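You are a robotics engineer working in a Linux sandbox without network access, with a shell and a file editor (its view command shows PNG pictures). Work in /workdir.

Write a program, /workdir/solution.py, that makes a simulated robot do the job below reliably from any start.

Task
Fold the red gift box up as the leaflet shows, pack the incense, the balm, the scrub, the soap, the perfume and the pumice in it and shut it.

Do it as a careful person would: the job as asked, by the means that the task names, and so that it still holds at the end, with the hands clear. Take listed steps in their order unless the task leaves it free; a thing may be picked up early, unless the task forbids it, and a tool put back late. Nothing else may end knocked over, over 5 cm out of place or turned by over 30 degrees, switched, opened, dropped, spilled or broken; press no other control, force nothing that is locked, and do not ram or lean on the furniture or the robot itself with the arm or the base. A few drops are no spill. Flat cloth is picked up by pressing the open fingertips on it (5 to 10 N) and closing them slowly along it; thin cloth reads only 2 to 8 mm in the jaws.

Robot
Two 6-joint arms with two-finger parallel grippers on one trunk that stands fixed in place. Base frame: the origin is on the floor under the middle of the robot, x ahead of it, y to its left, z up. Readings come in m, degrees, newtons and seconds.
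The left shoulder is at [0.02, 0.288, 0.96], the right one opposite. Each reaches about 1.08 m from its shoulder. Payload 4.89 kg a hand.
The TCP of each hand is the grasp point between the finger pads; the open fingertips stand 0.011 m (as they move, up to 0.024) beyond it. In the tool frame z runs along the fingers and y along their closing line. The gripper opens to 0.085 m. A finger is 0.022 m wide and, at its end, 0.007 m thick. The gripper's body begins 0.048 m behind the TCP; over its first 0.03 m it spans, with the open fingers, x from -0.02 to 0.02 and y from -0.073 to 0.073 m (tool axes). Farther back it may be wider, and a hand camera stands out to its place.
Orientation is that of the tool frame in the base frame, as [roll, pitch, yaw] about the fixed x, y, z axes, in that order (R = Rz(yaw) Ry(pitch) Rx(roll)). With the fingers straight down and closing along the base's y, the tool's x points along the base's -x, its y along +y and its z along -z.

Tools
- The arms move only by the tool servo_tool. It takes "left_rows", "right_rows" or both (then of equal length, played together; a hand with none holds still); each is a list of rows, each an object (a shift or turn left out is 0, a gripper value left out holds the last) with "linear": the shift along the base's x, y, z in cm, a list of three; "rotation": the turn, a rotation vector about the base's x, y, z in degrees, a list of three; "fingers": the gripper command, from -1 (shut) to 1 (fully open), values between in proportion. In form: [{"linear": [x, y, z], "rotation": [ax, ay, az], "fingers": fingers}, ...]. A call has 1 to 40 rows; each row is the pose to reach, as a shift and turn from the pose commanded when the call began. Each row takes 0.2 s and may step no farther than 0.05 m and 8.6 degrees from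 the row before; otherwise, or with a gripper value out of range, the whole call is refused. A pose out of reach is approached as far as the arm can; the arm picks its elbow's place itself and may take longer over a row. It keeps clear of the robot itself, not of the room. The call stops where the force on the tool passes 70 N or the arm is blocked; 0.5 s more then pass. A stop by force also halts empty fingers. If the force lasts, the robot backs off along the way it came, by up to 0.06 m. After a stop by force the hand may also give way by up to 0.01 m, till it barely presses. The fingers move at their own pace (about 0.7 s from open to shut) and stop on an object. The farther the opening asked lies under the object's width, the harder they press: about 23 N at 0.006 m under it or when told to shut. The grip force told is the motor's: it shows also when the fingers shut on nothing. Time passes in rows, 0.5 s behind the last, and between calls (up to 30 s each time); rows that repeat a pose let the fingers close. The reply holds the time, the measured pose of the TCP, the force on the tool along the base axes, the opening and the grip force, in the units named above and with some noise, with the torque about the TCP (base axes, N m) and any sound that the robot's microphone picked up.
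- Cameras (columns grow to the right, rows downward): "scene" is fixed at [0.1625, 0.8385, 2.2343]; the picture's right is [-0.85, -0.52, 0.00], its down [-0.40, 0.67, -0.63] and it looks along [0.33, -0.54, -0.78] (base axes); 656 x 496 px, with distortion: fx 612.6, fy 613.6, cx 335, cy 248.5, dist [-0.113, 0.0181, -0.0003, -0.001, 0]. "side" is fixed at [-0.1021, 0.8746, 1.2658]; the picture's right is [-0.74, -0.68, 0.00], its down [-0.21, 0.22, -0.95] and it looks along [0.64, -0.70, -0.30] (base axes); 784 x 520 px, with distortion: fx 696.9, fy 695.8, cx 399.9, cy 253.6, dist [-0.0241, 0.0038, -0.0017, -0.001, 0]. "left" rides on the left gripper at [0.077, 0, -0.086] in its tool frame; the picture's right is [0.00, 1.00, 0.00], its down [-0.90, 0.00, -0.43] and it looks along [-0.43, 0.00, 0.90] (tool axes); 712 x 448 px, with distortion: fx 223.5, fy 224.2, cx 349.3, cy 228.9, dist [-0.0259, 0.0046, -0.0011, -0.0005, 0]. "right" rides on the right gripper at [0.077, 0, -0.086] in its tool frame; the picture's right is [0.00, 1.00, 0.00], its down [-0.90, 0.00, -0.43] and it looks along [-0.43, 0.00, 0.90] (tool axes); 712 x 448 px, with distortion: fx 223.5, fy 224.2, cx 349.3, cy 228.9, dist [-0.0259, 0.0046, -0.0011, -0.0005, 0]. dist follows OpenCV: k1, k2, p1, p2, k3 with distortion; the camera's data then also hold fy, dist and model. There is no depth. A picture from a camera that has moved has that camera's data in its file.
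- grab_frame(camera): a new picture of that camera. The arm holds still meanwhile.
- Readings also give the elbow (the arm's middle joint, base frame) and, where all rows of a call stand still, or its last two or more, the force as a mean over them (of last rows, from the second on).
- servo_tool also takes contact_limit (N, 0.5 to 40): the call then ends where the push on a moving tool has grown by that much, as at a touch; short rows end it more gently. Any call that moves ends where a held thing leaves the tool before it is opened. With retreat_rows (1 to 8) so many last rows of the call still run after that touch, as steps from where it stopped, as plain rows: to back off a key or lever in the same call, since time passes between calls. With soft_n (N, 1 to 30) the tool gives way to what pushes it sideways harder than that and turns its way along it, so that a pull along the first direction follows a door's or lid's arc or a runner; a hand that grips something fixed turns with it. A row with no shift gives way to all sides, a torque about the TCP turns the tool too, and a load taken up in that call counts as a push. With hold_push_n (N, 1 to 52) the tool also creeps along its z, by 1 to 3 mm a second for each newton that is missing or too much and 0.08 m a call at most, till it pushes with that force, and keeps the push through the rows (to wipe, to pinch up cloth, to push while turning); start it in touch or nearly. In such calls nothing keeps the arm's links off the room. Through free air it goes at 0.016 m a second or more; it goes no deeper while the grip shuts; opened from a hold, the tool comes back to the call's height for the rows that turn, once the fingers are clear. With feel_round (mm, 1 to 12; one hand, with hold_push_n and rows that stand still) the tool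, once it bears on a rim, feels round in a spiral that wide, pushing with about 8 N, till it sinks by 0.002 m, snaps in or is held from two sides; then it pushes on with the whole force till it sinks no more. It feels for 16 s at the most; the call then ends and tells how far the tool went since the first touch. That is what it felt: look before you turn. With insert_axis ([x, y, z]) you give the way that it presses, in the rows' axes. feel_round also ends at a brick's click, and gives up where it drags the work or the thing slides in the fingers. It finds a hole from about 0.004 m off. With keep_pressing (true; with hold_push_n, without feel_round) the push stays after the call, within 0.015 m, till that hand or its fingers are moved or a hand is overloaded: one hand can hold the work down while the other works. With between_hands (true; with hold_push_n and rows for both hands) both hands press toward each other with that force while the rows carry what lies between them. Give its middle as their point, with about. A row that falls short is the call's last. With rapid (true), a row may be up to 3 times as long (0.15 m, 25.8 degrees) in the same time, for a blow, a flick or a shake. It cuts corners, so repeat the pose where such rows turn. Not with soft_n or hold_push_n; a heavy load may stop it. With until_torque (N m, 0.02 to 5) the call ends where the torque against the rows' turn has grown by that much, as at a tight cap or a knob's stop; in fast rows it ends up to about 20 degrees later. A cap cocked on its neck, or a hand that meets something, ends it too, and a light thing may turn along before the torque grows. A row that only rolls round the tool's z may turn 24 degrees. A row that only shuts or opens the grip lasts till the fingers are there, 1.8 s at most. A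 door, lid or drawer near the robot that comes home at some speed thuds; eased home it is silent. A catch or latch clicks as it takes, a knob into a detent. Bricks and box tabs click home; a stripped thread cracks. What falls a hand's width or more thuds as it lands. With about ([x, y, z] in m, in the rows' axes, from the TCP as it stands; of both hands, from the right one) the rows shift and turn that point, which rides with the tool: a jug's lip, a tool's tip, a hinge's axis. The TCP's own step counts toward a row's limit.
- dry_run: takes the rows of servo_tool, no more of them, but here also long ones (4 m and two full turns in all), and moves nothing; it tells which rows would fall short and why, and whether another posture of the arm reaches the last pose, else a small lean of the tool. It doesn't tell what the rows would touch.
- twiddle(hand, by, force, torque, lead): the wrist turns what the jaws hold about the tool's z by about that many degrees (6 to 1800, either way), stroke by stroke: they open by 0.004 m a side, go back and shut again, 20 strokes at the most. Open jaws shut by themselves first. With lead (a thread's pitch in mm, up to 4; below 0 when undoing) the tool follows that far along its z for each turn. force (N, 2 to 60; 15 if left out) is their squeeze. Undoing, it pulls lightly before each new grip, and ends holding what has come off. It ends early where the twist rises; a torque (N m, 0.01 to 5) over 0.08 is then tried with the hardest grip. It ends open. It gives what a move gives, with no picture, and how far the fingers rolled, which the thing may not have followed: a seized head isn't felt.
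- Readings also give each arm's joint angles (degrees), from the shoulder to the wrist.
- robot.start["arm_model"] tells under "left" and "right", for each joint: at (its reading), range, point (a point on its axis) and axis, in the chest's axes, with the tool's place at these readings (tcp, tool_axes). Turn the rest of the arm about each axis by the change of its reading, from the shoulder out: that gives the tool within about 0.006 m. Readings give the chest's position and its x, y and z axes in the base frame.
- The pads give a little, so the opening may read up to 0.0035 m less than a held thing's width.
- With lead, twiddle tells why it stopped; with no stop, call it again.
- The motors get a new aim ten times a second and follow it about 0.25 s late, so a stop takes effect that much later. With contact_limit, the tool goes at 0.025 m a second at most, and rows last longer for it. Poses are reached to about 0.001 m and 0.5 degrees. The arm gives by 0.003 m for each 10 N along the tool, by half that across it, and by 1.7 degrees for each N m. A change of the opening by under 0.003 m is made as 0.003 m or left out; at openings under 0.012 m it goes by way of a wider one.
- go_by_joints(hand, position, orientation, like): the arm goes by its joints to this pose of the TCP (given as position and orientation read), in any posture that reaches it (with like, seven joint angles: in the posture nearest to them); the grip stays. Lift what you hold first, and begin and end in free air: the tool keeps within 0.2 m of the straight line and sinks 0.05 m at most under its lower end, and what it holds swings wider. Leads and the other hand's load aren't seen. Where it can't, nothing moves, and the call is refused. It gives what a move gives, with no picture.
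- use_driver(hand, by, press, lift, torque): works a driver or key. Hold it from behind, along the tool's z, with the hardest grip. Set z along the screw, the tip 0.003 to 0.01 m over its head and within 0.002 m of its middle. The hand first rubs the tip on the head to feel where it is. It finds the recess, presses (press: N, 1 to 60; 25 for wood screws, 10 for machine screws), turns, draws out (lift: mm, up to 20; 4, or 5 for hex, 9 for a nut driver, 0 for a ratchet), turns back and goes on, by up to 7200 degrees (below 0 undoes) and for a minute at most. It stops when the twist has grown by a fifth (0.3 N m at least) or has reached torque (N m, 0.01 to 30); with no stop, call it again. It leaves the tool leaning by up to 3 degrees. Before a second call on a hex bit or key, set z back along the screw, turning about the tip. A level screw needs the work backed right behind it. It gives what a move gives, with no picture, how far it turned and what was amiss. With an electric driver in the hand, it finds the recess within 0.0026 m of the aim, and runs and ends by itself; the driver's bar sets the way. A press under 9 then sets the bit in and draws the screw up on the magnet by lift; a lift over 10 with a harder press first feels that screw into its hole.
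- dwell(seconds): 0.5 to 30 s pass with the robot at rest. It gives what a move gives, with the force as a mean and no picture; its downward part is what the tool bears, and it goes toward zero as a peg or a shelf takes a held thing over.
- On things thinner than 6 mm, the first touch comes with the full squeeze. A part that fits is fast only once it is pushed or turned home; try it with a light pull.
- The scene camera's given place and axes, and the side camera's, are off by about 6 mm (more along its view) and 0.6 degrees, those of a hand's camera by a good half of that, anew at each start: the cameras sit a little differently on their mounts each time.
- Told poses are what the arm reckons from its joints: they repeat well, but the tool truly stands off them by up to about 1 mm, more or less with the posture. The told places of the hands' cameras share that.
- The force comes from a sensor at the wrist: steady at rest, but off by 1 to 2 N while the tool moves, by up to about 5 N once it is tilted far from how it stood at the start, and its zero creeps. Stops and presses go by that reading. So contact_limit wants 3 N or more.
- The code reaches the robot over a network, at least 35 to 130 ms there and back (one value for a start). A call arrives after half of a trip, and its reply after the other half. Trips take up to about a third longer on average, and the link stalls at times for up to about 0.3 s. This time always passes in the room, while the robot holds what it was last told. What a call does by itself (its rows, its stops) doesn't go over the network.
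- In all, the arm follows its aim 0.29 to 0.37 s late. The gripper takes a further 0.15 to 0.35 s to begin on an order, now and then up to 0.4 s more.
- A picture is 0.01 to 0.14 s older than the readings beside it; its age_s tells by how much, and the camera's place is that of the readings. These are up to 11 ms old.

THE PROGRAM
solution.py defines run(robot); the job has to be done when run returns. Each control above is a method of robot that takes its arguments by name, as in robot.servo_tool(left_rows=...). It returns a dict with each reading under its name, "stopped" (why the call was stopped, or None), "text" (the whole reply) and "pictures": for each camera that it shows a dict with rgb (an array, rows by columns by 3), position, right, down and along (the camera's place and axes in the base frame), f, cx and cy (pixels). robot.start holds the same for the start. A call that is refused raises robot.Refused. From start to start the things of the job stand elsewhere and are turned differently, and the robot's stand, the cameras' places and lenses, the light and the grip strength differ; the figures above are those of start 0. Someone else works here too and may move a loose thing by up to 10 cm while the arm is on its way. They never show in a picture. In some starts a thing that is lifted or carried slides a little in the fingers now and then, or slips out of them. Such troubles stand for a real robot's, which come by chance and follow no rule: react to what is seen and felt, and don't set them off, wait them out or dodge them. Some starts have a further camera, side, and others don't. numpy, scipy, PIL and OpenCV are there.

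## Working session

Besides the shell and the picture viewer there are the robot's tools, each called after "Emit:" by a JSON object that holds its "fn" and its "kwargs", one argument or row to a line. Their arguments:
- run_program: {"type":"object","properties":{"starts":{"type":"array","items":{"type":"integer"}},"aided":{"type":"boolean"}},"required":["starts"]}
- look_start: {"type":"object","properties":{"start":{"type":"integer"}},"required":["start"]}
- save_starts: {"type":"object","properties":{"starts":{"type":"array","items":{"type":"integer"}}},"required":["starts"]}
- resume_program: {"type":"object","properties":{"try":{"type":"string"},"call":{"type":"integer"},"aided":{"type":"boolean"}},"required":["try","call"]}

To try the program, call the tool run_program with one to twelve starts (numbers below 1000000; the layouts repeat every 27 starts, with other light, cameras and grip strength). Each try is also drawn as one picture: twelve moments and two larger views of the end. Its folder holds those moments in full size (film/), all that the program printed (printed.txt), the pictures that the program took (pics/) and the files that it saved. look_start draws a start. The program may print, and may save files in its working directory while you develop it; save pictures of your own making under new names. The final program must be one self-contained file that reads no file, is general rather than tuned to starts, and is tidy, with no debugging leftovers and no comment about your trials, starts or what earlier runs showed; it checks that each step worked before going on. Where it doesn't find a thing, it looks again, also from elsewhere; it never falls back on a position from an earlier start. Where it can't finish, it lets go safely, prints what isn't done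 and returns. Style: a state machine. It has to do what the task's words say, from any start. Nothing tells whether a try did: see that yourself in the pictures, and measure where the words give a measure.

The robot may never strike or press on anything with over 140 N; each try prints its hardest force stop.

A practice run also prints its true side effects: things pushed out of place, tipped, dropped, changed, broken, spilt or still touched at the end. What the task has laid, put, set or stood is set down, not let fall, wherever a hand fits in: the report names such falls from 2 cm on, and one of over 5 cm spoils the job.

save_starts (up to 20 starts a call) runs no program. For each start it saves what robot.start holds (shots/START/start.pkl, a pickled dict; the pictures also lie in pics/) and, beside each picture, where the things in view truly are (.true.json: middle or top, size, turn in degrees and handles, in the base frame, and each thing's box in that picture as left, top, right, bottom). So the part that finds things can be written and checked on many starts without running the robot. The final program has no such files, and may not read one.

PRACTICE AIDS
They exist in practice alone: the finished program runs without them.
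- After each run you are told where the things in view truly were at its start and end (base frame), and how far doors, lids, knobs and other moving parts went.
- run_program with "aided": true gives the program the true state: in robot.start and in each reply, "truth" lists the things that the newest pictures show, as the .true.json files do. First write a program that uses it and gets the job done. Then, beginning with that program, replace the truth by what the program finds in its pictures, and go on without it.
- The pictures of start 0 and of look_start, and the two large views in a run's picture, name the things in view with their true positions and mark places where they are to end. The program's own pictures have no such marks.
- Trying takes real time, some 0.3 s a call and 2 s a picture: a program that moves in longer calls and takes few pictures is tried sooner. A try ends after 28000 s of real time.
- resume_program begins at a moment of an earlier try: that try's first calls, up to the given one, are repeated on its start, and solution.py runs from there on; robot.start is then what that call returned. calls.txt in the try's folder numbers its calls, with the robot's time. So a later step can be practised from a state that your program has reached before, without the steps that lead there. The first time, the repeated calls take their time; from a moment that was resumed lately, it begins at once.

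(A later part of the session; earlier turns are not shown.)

```bash
cd /workdir && wc -l src/*.py && ls runs | tail -20
```

```text
   66 src/a_geom.py
  168 src/b_arms.py
  103 src/c_model.py
  279 src/d_vision.py
   93 src/e_scene.py
  296 src/f_fold.py
  165 src/g_pack.py
  339 src/h_job.py
   90 src/x_dev.py
 1599 total
033_start19
033_start20
033_start24
033_start26
033_start4
033_start7
033_start8
033_start9
034_start3
035_start3
036_start3
037_start0
037_start20
037_start3
037_start8
038_start8
039_start0
039_start13
039_start20
039_start8
```

```bash
cd /workdir && cat src/a_geom.py src/b_arms.py
```

```text
import itertools
import re
from collections import Counter, namedtuple

import cv2
import numpy as np
from scipy.optimize import least_squares
from scipy.spatial import cKDTree
from scipy.spatial.transform import Rotation

HANDS = ("left", "right")
UP = np.array([0.0, 0.0, 1.0])
AHEAD = np.array([1.0, 0.0, 0.0])
HALF_FINGER, PAD = 0.011, 0.007  # half a finger's width, and its thickness
Pose = namedtuple("Pose", "p R w")  # TCP position, tool axes as columns, opening


class Trouble(Exception):
    """A step did not work."""


class Astray(Trouble):
    """The box doesn't lie where it can be worked on."""


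def unit(v):
    v = np.asarray(v, float)
    return v / np.linalg.norm(v)


def turn(axis, degrees):
    return Rotation.from_rotvec(unit(axis) * np.radians(degrees)).as_matrix()


def cs(degrees):
    return np.cos(np.radians(degrees)), np.sin(np.radians(degrees))


def tool_axes(fingers, camera):
    """Tool orientation from where the fingers point and the side that the camera is on."""
    z = unit(fingers)
    x = unit(camera - z * (camera @ z))
    return np.column_stack([x, np.cross(z, x), z])


def tip_reach(opening):
    """How far the fingertips stand beyond the TCP; they swing forward as they close."""
    return np.sqrt(0.0575 ** 2 - (opening / 2 - 0.0057) ** 2) - 0.033


def tips_at(point, R, opening):
    """The pose that puts the middle between the two fingertips' ends at a point."""
    return Pose(point - R[:, 2] * tip_reach(opening), R, opening)


def tips_of(pose):
    return pose.p + pose.R[:, 2] * tip_reach(pose.w)


def shifted(pose, by):
    return pose._replace(p=pose.p + by)


def steps(a, b, size):
    """Values after a, up to and including b, at most `size` apart."""
    return np.linspace(a, b, int(np.ceil(abs(b - a) / size - 1e-9)) + 1)[1:]


class Chain:
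    """One arm's kinematics, from the robot's own arm model."""

    def __init__(self, model, chest):
        self.used = [i for i, axis in enumerate(model["axis"]) if any(axis)]
        self.angles, self.limits, self.axes = (np.array(model[key])[self.used] for key in ("at", "range", "axis"))
        self.points = np.array(model["point"])[self.used] + chest
        self.tcp, self.tool = np.array(model["tcp"]) + chest, np.array(model["tool_axes"]).T

    def forward(self, joints):
        R, shift, points, axes = np.eye(3), np.zeros(3), [], []
        for point, axis, change in zip(self.points, self.axes, joints - self.angles):
            points.append(R @ point + shift)
            axes.append(R @ axis)
            joint = turn(axis, change)
            shift, R = shift + R @ (point - joint @ point), R @ joint
        return R @ self.tcp + shift, R @ self.tool, np.array(points), np.array(axes)

    def solve(self, pose):
        """Joint angles for a pose, or None where it is out of reach or near a joint's limit."""
        joints = self.angles.copy()
        for _ in range(40):
            p, R, points, axes = self.forward(joints)
            error = np.r_[pose.p - p, 0.3 * Rotation.from_matrix(pose.R @ R.T).as_rotvec()]
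            if np.linalg.norm(error) < 2e-4:
                joints[5] = (joints[5] + 180) % 360 - 180
                inside = (joints > self.limits[:, 0] + 4) & (joints < self.limits[:, 1] - 4)
                return joints if inside.all() else None
            J = np.vstack([np.cross(axes, p - points).T, 0.3 * axes.T])
            change = np.degrees(J.T @ np.linalg.solve(J @ J.T + 1e-4 * np.eye(6), error))
            joints += change * min(1, 25 / np.abs(change[:5]).max())
        return None


class Arms:
    """Plays paths of absolute poses and keeps track of what each hand was last told."""

    def __init__(self, robot):
        self.robot = robot
        self.last = robot.start
        self.aim = {hand: self.measured(hand) for hand in HANDS}
        self.pressing, self.carrying, self.clicks = {}, False, 0
        self.chain = {hand: Chain(robot.start["arm_model"][hand], robot.start["chest position"]) for hand in HANDS}

    def measured(self, hand):
        R = Rotation.from_euler("xyz", self.last[hand + "_orientation"], degrees=True).as_matrix()
        return Pose(np.array(self.last[hand + "_position"]), R, self.last[hand + "_opening"])

    def force(self, hand):
        return np.array(self.last.get(hand + "_mean force") or self.last[hand + "_ft_force"])

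    def sync(self, hand):
        """Go on from where the hand really is."""
        self.aim[hand] = self.measured(hand)._replace(w=self.aim[hand].w)

    def reaches(self, hand, pose, ends):
        """Whether the arm gets to a pose with its elbow bent and its forearm between two y."""
        joints = self.chain[hand].solve(pose)
        return joints is not None and joints[2] > 14 and ends[0] < self.chain[hand].forward(joints)[2][3, 1] < ends[1]

    def halfway(self, hand, goal):
        """An orientation on the way to a pose that keeps the wrist within its range."""
        chain = self.chain[hand]
        joints = chain.solve(goal)
        if joints is None:
            raise Trouble("the %s hand can't reach %s" % (hand, goal.p.round(3)))
        return chain.forward((joints + np.array(self.last[hand + "_joint angles"])[chain.used]) / 2)[1]

    def rows_through(self, hand, poses, step=0.04, swing=8.0):
        rows, a = [], self.aim[hand]
        for b in poses:
            spin = Rotation.from_matrix(b.R @ a.R.T).as_rotvec()
            n = max(np.linalg.norm(b.p - a.p) / step, np.degrees(np.linalg.norm(spin)) / swing, 1)
            for t in steps(0, 1, 1 / n):
                rows.append(Pose(a.p + t * (b.p - a.p), Rotation.from_rotvec(t * spin).as_matrix() @ a.R, b.w))
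            a = b
        return rows

    def _call(self, chunk, options):
        rows = {}
        for hand, poses in chunk.items():
            origin = self.aim[hand]
            rows[hand + "_rows"] = [{
                "linear": (100 * (pose.p - origin.p)).tolist(),
                "rotation": Rotation.from_matrix(pose.R @ origin.R.T).as_rotvec(degrees=True).tolist(),
                "fingers": float(np.clip(pose.w / 0.0425 - 1, -1, 1))} for pose in poses]
        self.last = self.robot.servo_tool(**rows, **options)
        self.clicks += len(re.findall(r"\bclick\b", self.last["text"]))
        for hand, poses in chunk.items():
            self.aim[hand] = poses[-1]
        return self.last["stopped"]

    def play(self, paths, **options):
        """Play rows for one or both hands. Returns why it stopped early, or None."""
        length = max(len(rows) for rows in paths.values())
        paths = {hand: rows + rows[-1:] * (length - len(rows)) for hand, rows in paths.items()}
        while length:
            count = min(length, 40)
            for hand, rows in paths.items():
                turned = [Rotation.from_matrix(pose.R @ self.aim[hand].R.T).magnitude() for pose in rows[:count]]
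                count = next((i for i, angle in enumerate(turned) if angle > 2.9), count)
            stop = self._call({hand: rows[:count] for hand, rows in paths.items()}, options)
            if stop:
                for hand in paths:
                    self.sync(hand)
                self.press_again([hand for hand in self.pressing if hand not in paths])
                if self.carrying or "left the tool" not in stop:
                    return stop
                count = min(int(re.search(r"row (\d+)", stop).group(1)), count)
                paths = {hand: self.rows_through(hand, rows[count - 1:]) for hand, rows in paths.items()}
                return self.play(paths, **options)
            for hand in paths:
                give = 0.012 + np.linalg.norm(self.force(hand)) / 1200
                if np.linalg.norm(self.measured(hand).p - self.aim[hand].p) > give:
                    self.sync(hand)
                    return "the %s hand fell short" % hand
            paths = {hand: rows[count:] for hand, rows in paths.items()}
            length -= count
        return None

    def press_again(self, hands):
        """A stop of one hand makes the other give way too."""
        for hand in hands:
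            self.sync(hand)
            self._call({hand: self.rows_through(hand, [self.pressing[hand]], step=0.005)}, {})

    def lean_on(self, hand, way, force, stiffness, reach):
        """Step along a direction until the hand pushes with a force. Returns how far it went to the first touch."""
        free, gone, push = self.force(hand), 0.0, 0.0
        while push < 0.85 * force:
            if gone > reach + force / stiffness:
                raise Trouble("the %s hand felt nothing to push on" % hand)
            step = (force - push) / stiffness
            self.move(hand, shifted(self.aim[hand], way * step), step=0.004, rest=3)
            gone, push = gone + step, (free - self.force(hand)) @ way
        return gone - push / stiffness

    def move_both(self, paths, step=0.04, swing=8.0, rest=0, **options):
        """Move hands through lists of poses; `rest` rows at the end stand still and give a mean force."""
        rows = {hand: self.rows_through(hand, poses, step, swing) for hand, poses in paths.items()}
        stop = self.play({hand: poses + poses[-1:] * rest for hand, poses in rows.items()}, **options)
        if stop:
            raise Trouble(stop)

    def move(self, hand, *poses, **options):
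        self.move_both({hand: poses}, **options)

    def arrive(self, hand, *poses, **options):
        """Move through free air and come to rest."""
        self.move(hand, *poses, rest=3, **options)
        self.sync(hand)

    def way_over(self, hand, pose, z):
        """Poses that lead up to a level, across and down to a pose."""
        a, b = (q._replace(p=np.append(q.p[:2], max(q.p[2], z))) for q in (self.aim[hand], pose))
        return [a, Pose((a.p + b.p) / 2, self.halfway(hand, pose), b.w), b, pose]

    def grip(self, hand, opening):
        self.move(hand, self.aim[hand]._replace(w=opening))

    def touch(self, hand, by, limit=4.0, step=0.003):
        """Feel along a shift until something is touched; tells whether it was."""
        stop = self.play({hand: self.rows_through(hand, [shifted(self.aim[hand], by)], step)}, contact_limit=limit)
        if stop and "left the tool" in stop:
            raise Trouble(stop)
        return stop is not None
```

```bash
cd /workdir && cat src/c_model.py src/f_fold.py
```

```text
# The blank, in metres. u runs from the floor panel's middle toward the robot, v toward the lid.
CARD = 0.003
FLOOR_U, FLOOR_V, EAR_V, LID_V, FLAP_V, WING_U = 0.1015, 0.0815, 0.0783, 0.1305, 0.2835, 0.097
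WALL, WALL_TOP, INNER_WALL, WING, FLAP = 0.049, 0.007, 0.046, 0.04, 0.0405
TAB_U = (0.039, 0.0725)
Panel = namedtuple("Panel", "parent hinge out outline")


def blank_panels():
    """Each panel's parent, a point on its crease, the way it lies from there, and its convex outline."""
    def panel(parent, hinge, out, *outline):
        return Panel(parent, np.r_[hinge, CARD / 2], np.r_[out, 0.0], np.array(outline))

    def strip(parent, start, end, half, end_half=None):
        far = end_half or half
        return panel(parent, (0, start), (0, np.sign(end - start)), (-half, start), (half, start), (far, end), (-far, end))

    ridge, rim = -FLOOR_V - WALL - WALL_TOP, FLOOR_U + WALL
    panels = {"floor": strip(None, -FLOOR_V, FLOOR_V, FLOOR_U),
              "front wall": strip("floor", -FLOOR_V, -FLOOR_V - WALL, FLOOR_U),
              "wall top": strip("front wall", -FLOOR_V - WALL, ridge, 0.0985),
              "inner wall": strip("wall top", ridge, ridge - INNER_WALL, 0.0985, 0.096),
              "back wall": strip("floor", FLOOR_V, LID_V, FLOOR_U),
              "lid": strip("back wall", LID_V, FLAP_V, WING_U),
              "flap": strip("lid", FLAP_V, FLAP_V + FLAP, 0.0915, 0.0795)}
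    for name, s in (("near", 1), ("far", -1)):
        def mirrored(parent, hinge, out, *outline):
            return panel(parent, *(np.multiply(point, (s, 1)) for point in (hinge, out) + outline))
        panels[name + " side"] = mirrored("floor", (FLOOR_U, 0), (1, 0), (FLOOR_U, -EAR_V), (rim, -EAR_V), (rim, EAR_V), (FLOOR_U, EAR_V))
        for end, t, tip in (("front", -1, 0.1369), ("back", 1, 0.1349)):
            outline = (0.104, EAR_V), (0.1485, EAR_V), (0.1485, tip - 0.016), (0.1385, tip), (0.104, tip)
            panels["%s %s ear" % (name, end)] = mirrored(name + " side", (0, t * EAR_V), (0, t), *[(u, t * v) for u, v in outline])
        outline = (WING_U, 0.1365), (0.111, 0.1445), (0.125, 0.159), (WING_U + WING, 0.182), (WING_U + WING, 0.2613), (WING_U, 0.2765)
        panels[name + " wing"] = mirrored("lid", (WING_U, 0), (1, 0), *outline)
        outline = (TAB_U[0], 0), (TAB_U[1], 0), (TAB_U[1], 0.003), (TAB_U[0], 0.003)
        panels[name + " tab"] = mirrored("inner wall", (0, 0), (0, -1), *[(u, ridge - INNER_WALL - v) for u, v in outline])
    return panels


def blank_edges(spacing=0.007):
    """Points along the edges of both faces of each panel: the panel's index, the point, its face's and its rim's normal."""
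    edges = []
    for index, (name, panel) in enumerate(PANELS.items()):
        for a, b in zip(panel.outline, np.roll(panel.outline, 1, axis=0)):
            rim = unit(np.cross(np.r_[b - a, 0], UP))
            rim *= np.sign(rim[:2] @ (a - panel.outline.mean(axis=0)))
            count = int(np.linalg.norm(b - a) / spacing)
            for point in np.linspace(a, b, count + 2)[1:-1]:
                if name != "inner wall" or not TAB_U[0] - 0.002 < abs(point[0]) < TAB_U[1] + 0.002:
                    edges += [(index, np.r_[point, z], face, rim) for z, face in ((0, -UP), (CARD, UP))]
    return [np.array(column) for column in zip(*edges)]


PANELS = blank_panels()
EDGE_PANEL, EDGE_POINT, EDGE_FACE, EDGE_RIM = blank_edges()


class Box:
    """Where the box lies and how far each crease is bent, in degrees."""

    def __init__(self, origin, heading, angles=None):
        self.origin, self.heading = np.array(origin, float), (heading + 180) % 360 - 180
        self.angles = dict.fromkeys(PANELS, 0.0) if angles is None else dict(angles)
        self.V = np.array([*cs(heading), 0.0])
        self.U = np.cross(self.V, UP) * np.sign(-self.V[1])
        self.axes = np.column_stack([self.U, self.V, UP])

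    def at(self, u, v, z=0.0):
        return self.origin + self.axes @ [u, v, z]

    def local(self, point):
        return (point - self.origin) @ self.axes

    def changed(self, changes):
        """A copy with amounts added to "x", "y", "z", "heading" or a panel's angle."""
        angles = {name: angle + changes.get(name, 0) for name, angle in self.angles.items()}
        return Box(self.origin + [changes.get(key, 0) for key in "xyz"], self.heading + changes.get("heading", 0), angles)

    def placements(self):
        """Each panel's turn and shift from the flat blank into the room."""
        placed = {None: (self.axes, self.origin)}
        for name, panel in PANELS.items():
            R, shift = placed[panel.parent]
            if self.angles[name]:
                bend = turn(np.cross(panel.out, UP), self.angles[name])
                R, shift = R @ bend, shift + R @ (panel.hinge - bend @ panel.hinge)
            placed[name] = R, shift
        return [np.array(column) for column in zip(*(placed[name] for name in PANELS))]

    def edges(self):
        turns, shifts = self.placements()
        return np.einsum("nij,nj->ni", turns[EDGE_PANEL], EDGE_POINT) + shifts[EDGE_PANEL]

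    def tray(self):
        """The corners of the space over the floor panel that the items fill."""
        return np.array([self.at(u, v, z) for u in (-0.098, 0.098) for v in (-0.072, 0.075) for z in (CARD, 0.025)])

    def corners(self):
        """The corners of both faces, panel by panel."""
        return [np.array([(u, v, z) for u, v in panel.outline for z in (0, CARD)]) @ R.T + shift
                for panel, R, shift in zip(PANELS.values(), *self.placements())]


class Flap:
    """A panel that is swung up about its crease by the sides of the fingers."""

    def __init__(self, hinge, out, length, along, camera, opening=0.05):
        self.hinge, self.out, self.length, self.along, self.camera = hinge, out, length, along, camera
        self.opening = opening

    def contact(self, angle, press, depth, lean=0.0):
        """Where a fingertip's leading corner goes: (outward, up) from the crease."""
        c, s = cs(angle)
        edge = np.array([self.length * c + CARD / 2 * s, self.length * s - CARD / 2 * c])
        c, s = cs(max(90 - lean, angle))
        return edge - depth * np.array([c, s]) + press * np.array([-s, c])

    def pose(self, first, second, lean=0.0):
        """The pose that puts the two fingers at their contacts."""
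        half = self.along * (self.opening + PAD) / 2
        a = self.hinge + half + self.out * first[0] + UP * first[1]
        b = self.hinge - half + self.out * second[0] + UP * second[1]
        c, s = cs(lean)
        across = unit(np.cross(b - a, UP * c + self.out * s))
        across *= np.sign(across @ self.out)
        down = np.cross(across, unit(b - a))
        R = tool_axes(down * -np.sign(down[2]), across * np.sign(self.camera @ self.out))
        return tips_at((a + b) / 2 + across * HALF_FINGER, R, self.opening)

    def both(self, angle, press, depth, lean=0.0):
        point = self.contact(angle, press, depth, lean)
        return self.pose(point, point, lean)


class Folder:
    """The hands' work on the card. `front` is the hand at the front wall's end of the blank, `back` that at the lid's."""

    def __init__(self, arms, scene):
        self.arms, self.scene = arms, scene

    box = property(lambda self: self.scene.box)
    front = property(lambda self: "left" if self.box.V[1] < 0 else "right")
    back = property(lambda self: "right" if self.box.V[1] < 0 else "left")

    def safe_level(self):
        return max(self.box.edges()[:, 2].max() + 0.055, self.box.origin[2] + 0.12)

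    def over(self, hand, pose):
        self.arms.arrive(hand, *self.arms.way_over(hand, pose, self.safe_level()))

    def views_from(self, poses):
        self.arms.move_both({hand: self.arms.way_over(hand, pose, self.safe_level()) for hand, pose in poses.items()}, rest=3)
        for hand in poses:
            self.arms.sync(hand)
        return [self.scene.view(hand) for hand in poses]

    def lookout(self, hand, spin=0.0, u=0.0, z=0.17):
        """A pose from which a hand's camera sees its end of the box."""
        box, sv = self.box, 1 if hand == self.back else -1
        z = max(z, self.safe_level() - box.origin[2] + 0.015 * sv)
        c, s = cs(spin)
        return Pose(box.at(u, 0.065 + 0.205 * sv, z), tool_axes(-UP, sv * box.V * c + box.U * s), 0.0)

    def press(self, hand, force, stiffness):
        if not self.arms.touch(hand, -0.016 * UP):
            raise Trouble("the %s hand found nothing to press on" % hand)
        self.arms.lean_on(hand, -UP, force, stiffness, 0.006)
        self.arms.pressing[hand] = self.arms.aim[hand]

    def hold(self, hand, u, v, force=25, toward=0.0, lean=26.0):
        """Pin the card to the table with shut fingers that lean away from the other hand."""
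        box, (c, s), (tc, ts) = self.box, cs(lean), cs(toward)
        along = box.V * (1 if hand == self.back else -1)
        away = along * tc + box.U * ts
        R = tool_axes(-UP * c - away * s, box.U * tc - along * ts)
        self.over(hand, tips_at(box.at(u, v, CARD + 0.008) + (UP * s - away * c) * PAD, R, 0.0))
        self.press(hand, force, 2100)
        self.confirm(hand)

    def confirm(self, holder):
        """With the box held, the free hand's camera tells exactly where it lies."""
        hand = self.front if holder == self.back else self.back
        if self.scene.track([self.scene.view(hand)]) > 0.012:
            raise Trouble("the box has moved")

    def let_go(self, hand):
        self.arms.pressing.pop(hand, None)
        self.arms.arrive(hand, shifted(self.arms.aim[hand], 0.03 * UP), step=0.015)

    def feel_table(self):
        """The table's height, by a touch on the floor panel."""
        arms, box, hand = self.arms, self.box, self.back
        c, s = cs(12)
        self.over(hand, tips_at(box.at(0.03, 0.03, 0.035), tool_axes(-UP * c + AHEAD * s, -AHEAD), 0.0))
        if not arms.touch(hand, -0.06 * UP):
            raise Trouble("the table was not felt")
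        arms.lean_on(hand, -UP, 5, 3000, 0.006)
        z = tips_of(arms.measured(hand))[2] - 0.7 * HALF_FINGER * s - CARD
        self.let_go(hand)
        return z

    def drag(self, goal):
        """Slide the box toward a place with fingertips pressed on it. They slip a little, so they go farther."""
        box, arms, table = self.box, self.arms, self.scene.table
        spots = {self.front: [(u, v) for v in (-0.11, -0.06, -0.02) for u in (0, 0.035, 0.07) if v > -0.03 or box.angles["front wall"] < 5],
                 self.back: [(u, v) for v in (0.24, 0.20) for u in (0, -0.035, 0.035)]}
        opening, camera = 0.0, box.U
        if box.angles["back wall"] > 5:
            spots, opening = {self.front: [(0, 0.02), (-0.035, 0.02)]}, 0.06
        for hand in spots:
            poses = [tips_at(box.at(u, v, CARD + 0.008), tool_axes(-UP, camera), opening) for u, v in spots[hand]]
            poses = [pose for pose in poses if pose.p[0] > table.edge + 0.015 and arms.reaches(hand, pose, table.ends)]
            if not poses:
                raise Trouble("the %s hand can't reach the box" % hand)
            self.over(hand, poses[0])
            self.press(hand, 9 + 50 * opening, 3300)
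        shift, spin = 1.2 * (goal.origin - box.origin), 1.3 * (goal.heading - box.heading)
        way = np.linalg.norm(shift) + 0.25 * abs(np.radians(spin))

        def carried(pose, t):
            R = turn(UP, t * spin)
            return Pose(box.origin + t * shift + R @ (pose.p - box.origin), R @ pose.R, opening)

        arms.pressing.clear()
        arms.move_both({hand: [carried(arms.aim[hand], t) for t in steps(0, 1, 0.012 / max(way, 0.024))] for hand in spots}, rest=1)
        arms.move_both({hand: [shifted(arms.aim[hand], z * UP) for z in (0.005, 0.02, 0.05)] for hand in spots})
        self.scene.box = Box(goal.origin, goal.heading, box.angles)

    def lift_flat(self, hand, flap, press):
        """Lift a flap off the table: one finger raises its edge by friction, the other slips below it. Returns its angle."""
        arms = self.arms
        above = flap.pose(flap.contact(0, -0.007, -0.006), flap.contact(0, -0.013, -0.006))
        self.over(hand, above)
        arms.move(hand, shifted(above, -0.0055 * UP), rest=3)
        lower = 0.0005 - arms.lean_on(hand, -UP, 5, 3300, 0.005)
        if lower > 0.002:
            raise Trouble("the %s hand came down on something" % hand)
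        beside = shifted(above, (lower - 0.0057) * UP)
        arms.move(hand, beside, shifted(beside, -0.005 * flap.out), rest=3)
        outward = 0.002 - arms.lean_on(hand, -flap.out, 8, 3300, 0.010)
        flap.hinge = flap.hinge + UP * lower + flap.out * outward
        lift = np.degrees(0.0062 / flap.length)

        def edge(angle, by):
            return flap.contact(angle, by, 0)

        arms.move(hand, *[flap.pose(edge(angle, press), edge(0, press - 0.006)) for angle in np.array([0, 0, 1, 2, 3]) * lift / 3], rest=2)
        path = [flap.pose(edge(lift, press), edge(0, by)) for by in steps(press - 0.006, press, 0.002)]
        path += [flap.pose(edge(lift, by), edge(0, press)) for by in steps(press, press - 0.006, 0.002)]
        for angle in steps(lift, 4 * lift, lift / 2):
            lag = 0.006 * (4 - angle / lift) / 3
            path.append(flap.pose(flap.contact(angle, press - lag, 0.006 - lag), flap.contact(angle, press, 0.006)))
        arms.move(hand, *path, rest=2)
        return 4 * lift

    def swing(self, hand, flap, start, goal, press, depth=0.006, lean=(0, 0, 0)):
        """Push a flap round to an angle, and follow it as it springs back."""
        def pose(angle, press):
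            return flap.both(angle, press, np.interp(angle, [60, 100], [depth, 0.010]), np.interp(angle, [0, 100, 160], lean))

        size = np.degrees(0.005 / flap.length)
        self.arms.move(hand, *[pose(angle, np.interp(angle, [30, 60], [press, 0.002])) for angle in steps(start, goal, size)], rest=2)
        path = [pose(angle, 0) for angle in steps(goal, springs_back(goal) - 6, 2 * size)]
        self.arms.arrive(hand, *path, shifted(path[-1], 0.008 * flap.out + 0.015 * UP))

    def fold_flat(self, hand, flap, angle, goal, press):
        """Fold a flap that lies on the table, or stands at `angle` from an earlier fold."""
        if angle < 15:
            start = self.lift_flat(hand, flap, press)
        else:
            start = angle - 15
            self.over(hand, flap.both(start, -0.003, 0.006))
        self.swing(hand, flap, start, goal, press)

    def fold_overhang(self, hand, flap, goal, lean=36, standoff=0.022):
        """Fold a flap that sticks out beyond the table's edge, from below."""
        below = flap.both(0, 0, 0.012, lean)
        self.over(hand, shifted(below, standoff * flap.out))
        self.arms.move(hand, below, step=0.008)
        self.swing(hand, flap, 0, goal, 0.001, 0.012, (lean, 20, 0))

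    def fold_ear(self, hand, su, sv):
        """Shut fingers stand behind the ear and turn with it about its upright crease."""
        box, arms = self.box, self.arms
        c, s = cs(8)
        axis, inward = UP * c + su * box.U * s, UP * s - su * box.U * c
        hinge = box.at(su * FLOOR_U, sv * EAR_V, 0.007)

        def pose(angle):
            c, s = cs(angle)
            ear, behind = sv * box.V * c + inward * s, sv * box.V * s - inward * c
            R = tool_axes(-axis, behind + 0.25 * sv * box.V * (angle < 5))
            return tips_at(hinge + 0.036 * ear + (HALF_FINGER + CARD / 2) * behind, R, 0.0)

        self.over(hand, shifted(pose(0), 0.044 * su * box.U))
        arms.move(hand, pose(0), step=0.008)
        arms.move(hand, *[pose(angle) for angle in steps(0, 170, 7.6)], rest=2)
        arms.move(hand, *[pose(angle) for angle in steps(170, 80, 7.6)])
        arms.arrive(hand, *[shifted(pose(80), 0.015 * sv * box.V + z * UP) for z in (0, 0.06)])

    def hold_side(self, hand):
        """Grip the far side upright, with the inner fingertip pressing on the floor panel."""
        box, arms = self.box, self.arms
        c, s = cs(25)
        R = turn(box.V, 2 * np.sign(np.cross(box.V, UP) @ box.U)) @ tool_axes(-UP * c - box.V * s, box.V)
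        self.over(hand, tips_at(box.at(-FLOOR_U - 0.002, 0.02, CARD + 0.008 + HALF_FINGER * s), R, 0.055))
        arms.arrive(hand, tips_at(box.at(-FLOOR_U + 0.0005, 0.02, CARD + 0.008 + HALF_FINGER * s), R, 0.0))
        if not 0.001 < arms.measured(hand).w < 0.006:
            raise Trouble("the side is not between the fingers")
        arms.lean_on(hand, -UP, 16, 2500, 0.006)
        arms.pressing[hand] = arms.aim[hand]
        self.confirm(hand)

    def roll_front(self, hand):
        """Stand the front wall up, roll the inner wall over the ears, and pinch the two together."""
        box, arms, opening = self.box, self.arms, 0.042
        wall = Flap(box.at(0.005, -FLOOR_V, CARD / 2), -box.V, WALL + WALL_TOP + INNER_WALL, box.U, -box.V, opening)
        top = Flap(wall.hinge + WALL * UP, -box.V, WALL_TOP + INNER_WALL, box.U, -box.V, opening)
        self.over(hand, wall.both(22, 0, 0.010))
        arms.move(hand, *[wall.both(angle, 0.001, 0.010) for angle in steps(22, 90, 4)], rest=2)
        arms.move(hand, *[top.both(angle, 0.002, 0.010) for angle in steps(90, 174, 5)], rest=2)
        start = arms.aim[hand]
        pivot = start.p + box.U * (opening + PAD) / 2 + 0.007 * box.V
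        turns = [turn(np.cross(box.U, box.V), angle) for angle in steps(0, 90, 7.5)]
        arms.move(hand, *[Pose(pivot + R @ (start.p - pivot), R @ start.R, opening) for R in turns], rest=2)
        u = box.local(arms.aim[hand].p)[0]
        for outside, z, w in ((0.006, 0.012, opening), (0.002, 0.014, 0.030), (0.002, 0.016, 0.020), (0.002, 0.018, 0.011),
                              (-0.0034, 0.019, 0.0), (-0.0034, 0.014, 0.0)):
            arms.move(hand, tips_at(box.at(u, w / 2 - FLOOR_V - outside, z), arms.aim[hand].R, w), step=0.004, rest=4)
        if not 0.006 < arms.measured(hand).w < 0.013:
            raise Trouble("the double wall is not between the fingers")

    def seat_tabs(self, hand, pincher):
        """Press the pinched wall down until its tabs are in the floor's slots."""
        box, arms = self.box, self.arms
        arms.pressing.pop(hand, None)
        arms.move(hand, shifted(arms.aim[hand], 0.006 * UP)._replace(w=0.03), rest=3)
        arms.arrive(hand, shifted(arms.aim[hand], 0.07 * UP))
        c, s = cs(25)
        ridge = tips_at(box.at(-0.075, -FLOOR_V + 0.007, 0.058), tool_axes(-UP * c - box.V * s, box.V), 0.0)
        arms.arrive(hand, shifted(ridge, 0.025 * UP), ridge)
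        for _ in range(4):
            arms.lean_on(hand, -UP, 10, 2500, 0.008)
        for _ in range(3):
            arms.move(pincher, shifted(arms.aim[pincher], -0.004 * UP), rest=3)
        arms.move(pincher, shifted(arms.aim[pincher], 0.012 * UP), rest=3)
        arms.grip(pincher, 0.02)
        arms.arrive(pincher, shifted(arms.aim[pincher], 0.08 * UP))
        arms.arrive(hand, shifted(arms.aim[hand], 0.05 * UP))

    def hold_rim(self, hand):
        box, (c, s) = self.box, cs(40)
        self.over(hand, tips_at(box.at(0.0, -FLOOR_V - 0.003, 0.062), tool_axes(-UP * c + box.V * s, -box.V), 0.0))
        self.press(hand, 20, 1800)
        self.confirm(hand)

    def on_flap(self, ajar, bent):
        """The pose whose fingertip's corner lies on the lid's flap, for given angles of lid and flap."""
        box, (c, s), (fc, fs), (lc, ls) = self.box, cs(ajar), cs(bent - ajar), cs(10)
        v = FLOOR_V - (FLAP_V - LID_V) * c - 0.027 * fc - CARD / 2 * fs
        z = CARD / 2 + WALL + (FLAP_V - LID_V) * s - 0.027 * fs + CARD / 2 * fc
        R = tool_axes(-UP * lc + box.V * ls, -box.V)
        return tips_at(box.at(0, v, z) + HALF_FINGER * R[:, 0], R, 0.0)

    def shut_lid(self, hand, tucker):
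        """One hand swings the lid over and then backs the box, while the other tucks the flap in and presses the lid flush."""
        box, arms = self.box, self.arms
        wall = Flap(box.at(0, FLOOR_V, CARD / 2), box.V, FLAP_V - FLOOR_V, box.U, box.V, 0.0)
        lid = Flap(wall.hinge + WALL * UP, box.V, FLAP_V - LID_V, box.U, box.V, 0.0)
        self.over(hand, shifted(wall.both(20, 0, 0.02, 25), 0.02 * box.V))
        arms.move(hand, *[wall.both(angle, 0, 0.02, 25) for angle in steps(20, 90, 4)], rest=2)
        arms.move(hand, *[lid.both(angle, 0, np.interp(angle, [110, 150], [0.02, 0.05]), 25) for angle in steps(90, 150, 3)], rest=2)
        arms.pressing.clear()
        arms.move(tucker, shifted(arms.aim[tucker], 0.015 * UP), shifted(arms.aim[tucker], 0.02 * UP - 0.05 * box.V))
        above = self.on_flap(40, 55)
        arms.arrive(tucker, shifted(above, -0.06 * box.V), above)
        arms.move(tucker, *[self.on_flap(angle, 58) for angle in steps(40, 25, 3)], rest=2)
        R = arms.aim[hand].R
        behind = tips_at(box.at(0, FLOOR_V + CARD / 2, 0.042) + HALF_FINGER * R[:, 0], R, 0.0)
        arms.arrive(hand, shifted(arms.aim[hand], 0.015 * UP), shifted(behind, 0.03 * UP + 0.02 * box.V), shifted(behind, 0.01 * box.V))
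        arms.move(hand, behind, step=0.004, rest=2)
        for ajar, bent in ((24, 70), (23, 82), (22, 94), (20, 104), (17, 106), (14, 104), (11, 99)):
            arms.move(tucker, self.on_flap(ajar, bent), step=0.004, rest=2)
            if np.linalg.norm(arms.force(tucker)) > 14:
                raise Trouble("the flap doesn't go in")
        arms.move(tucker, shifted(arms.aim[tucker], -0.012 * box.V + 0.004 * UP), step=0.004, rest=2)
        top = tips_at(box.at(0, -0.05, 0.095), tool_axes(-UP, -box.V), 0.0)
        arms.arrive(tucker, shifted(top, -0.05 * box.V), top)
        if arms.touch(tucker, (WALL + CARD - 0.095) * UP, limit=12):
            raise Trouble("the lid doesn't go down")
        arms.move(hand, shifted(arms.aim[hand], 0.02 * box.V), shifted(arms.aim[hand], 0.05 * box.V + 0.1 * UP), rest=2)
        arms.arrive(tucker, shifted(arms.aim[tucker], 0.06 * UP), step=0.01)


def springs_back(angle):
    """About where a crease comes to rest after it was bent to an angle."""
    return 0.57 * (angle - 9)
```

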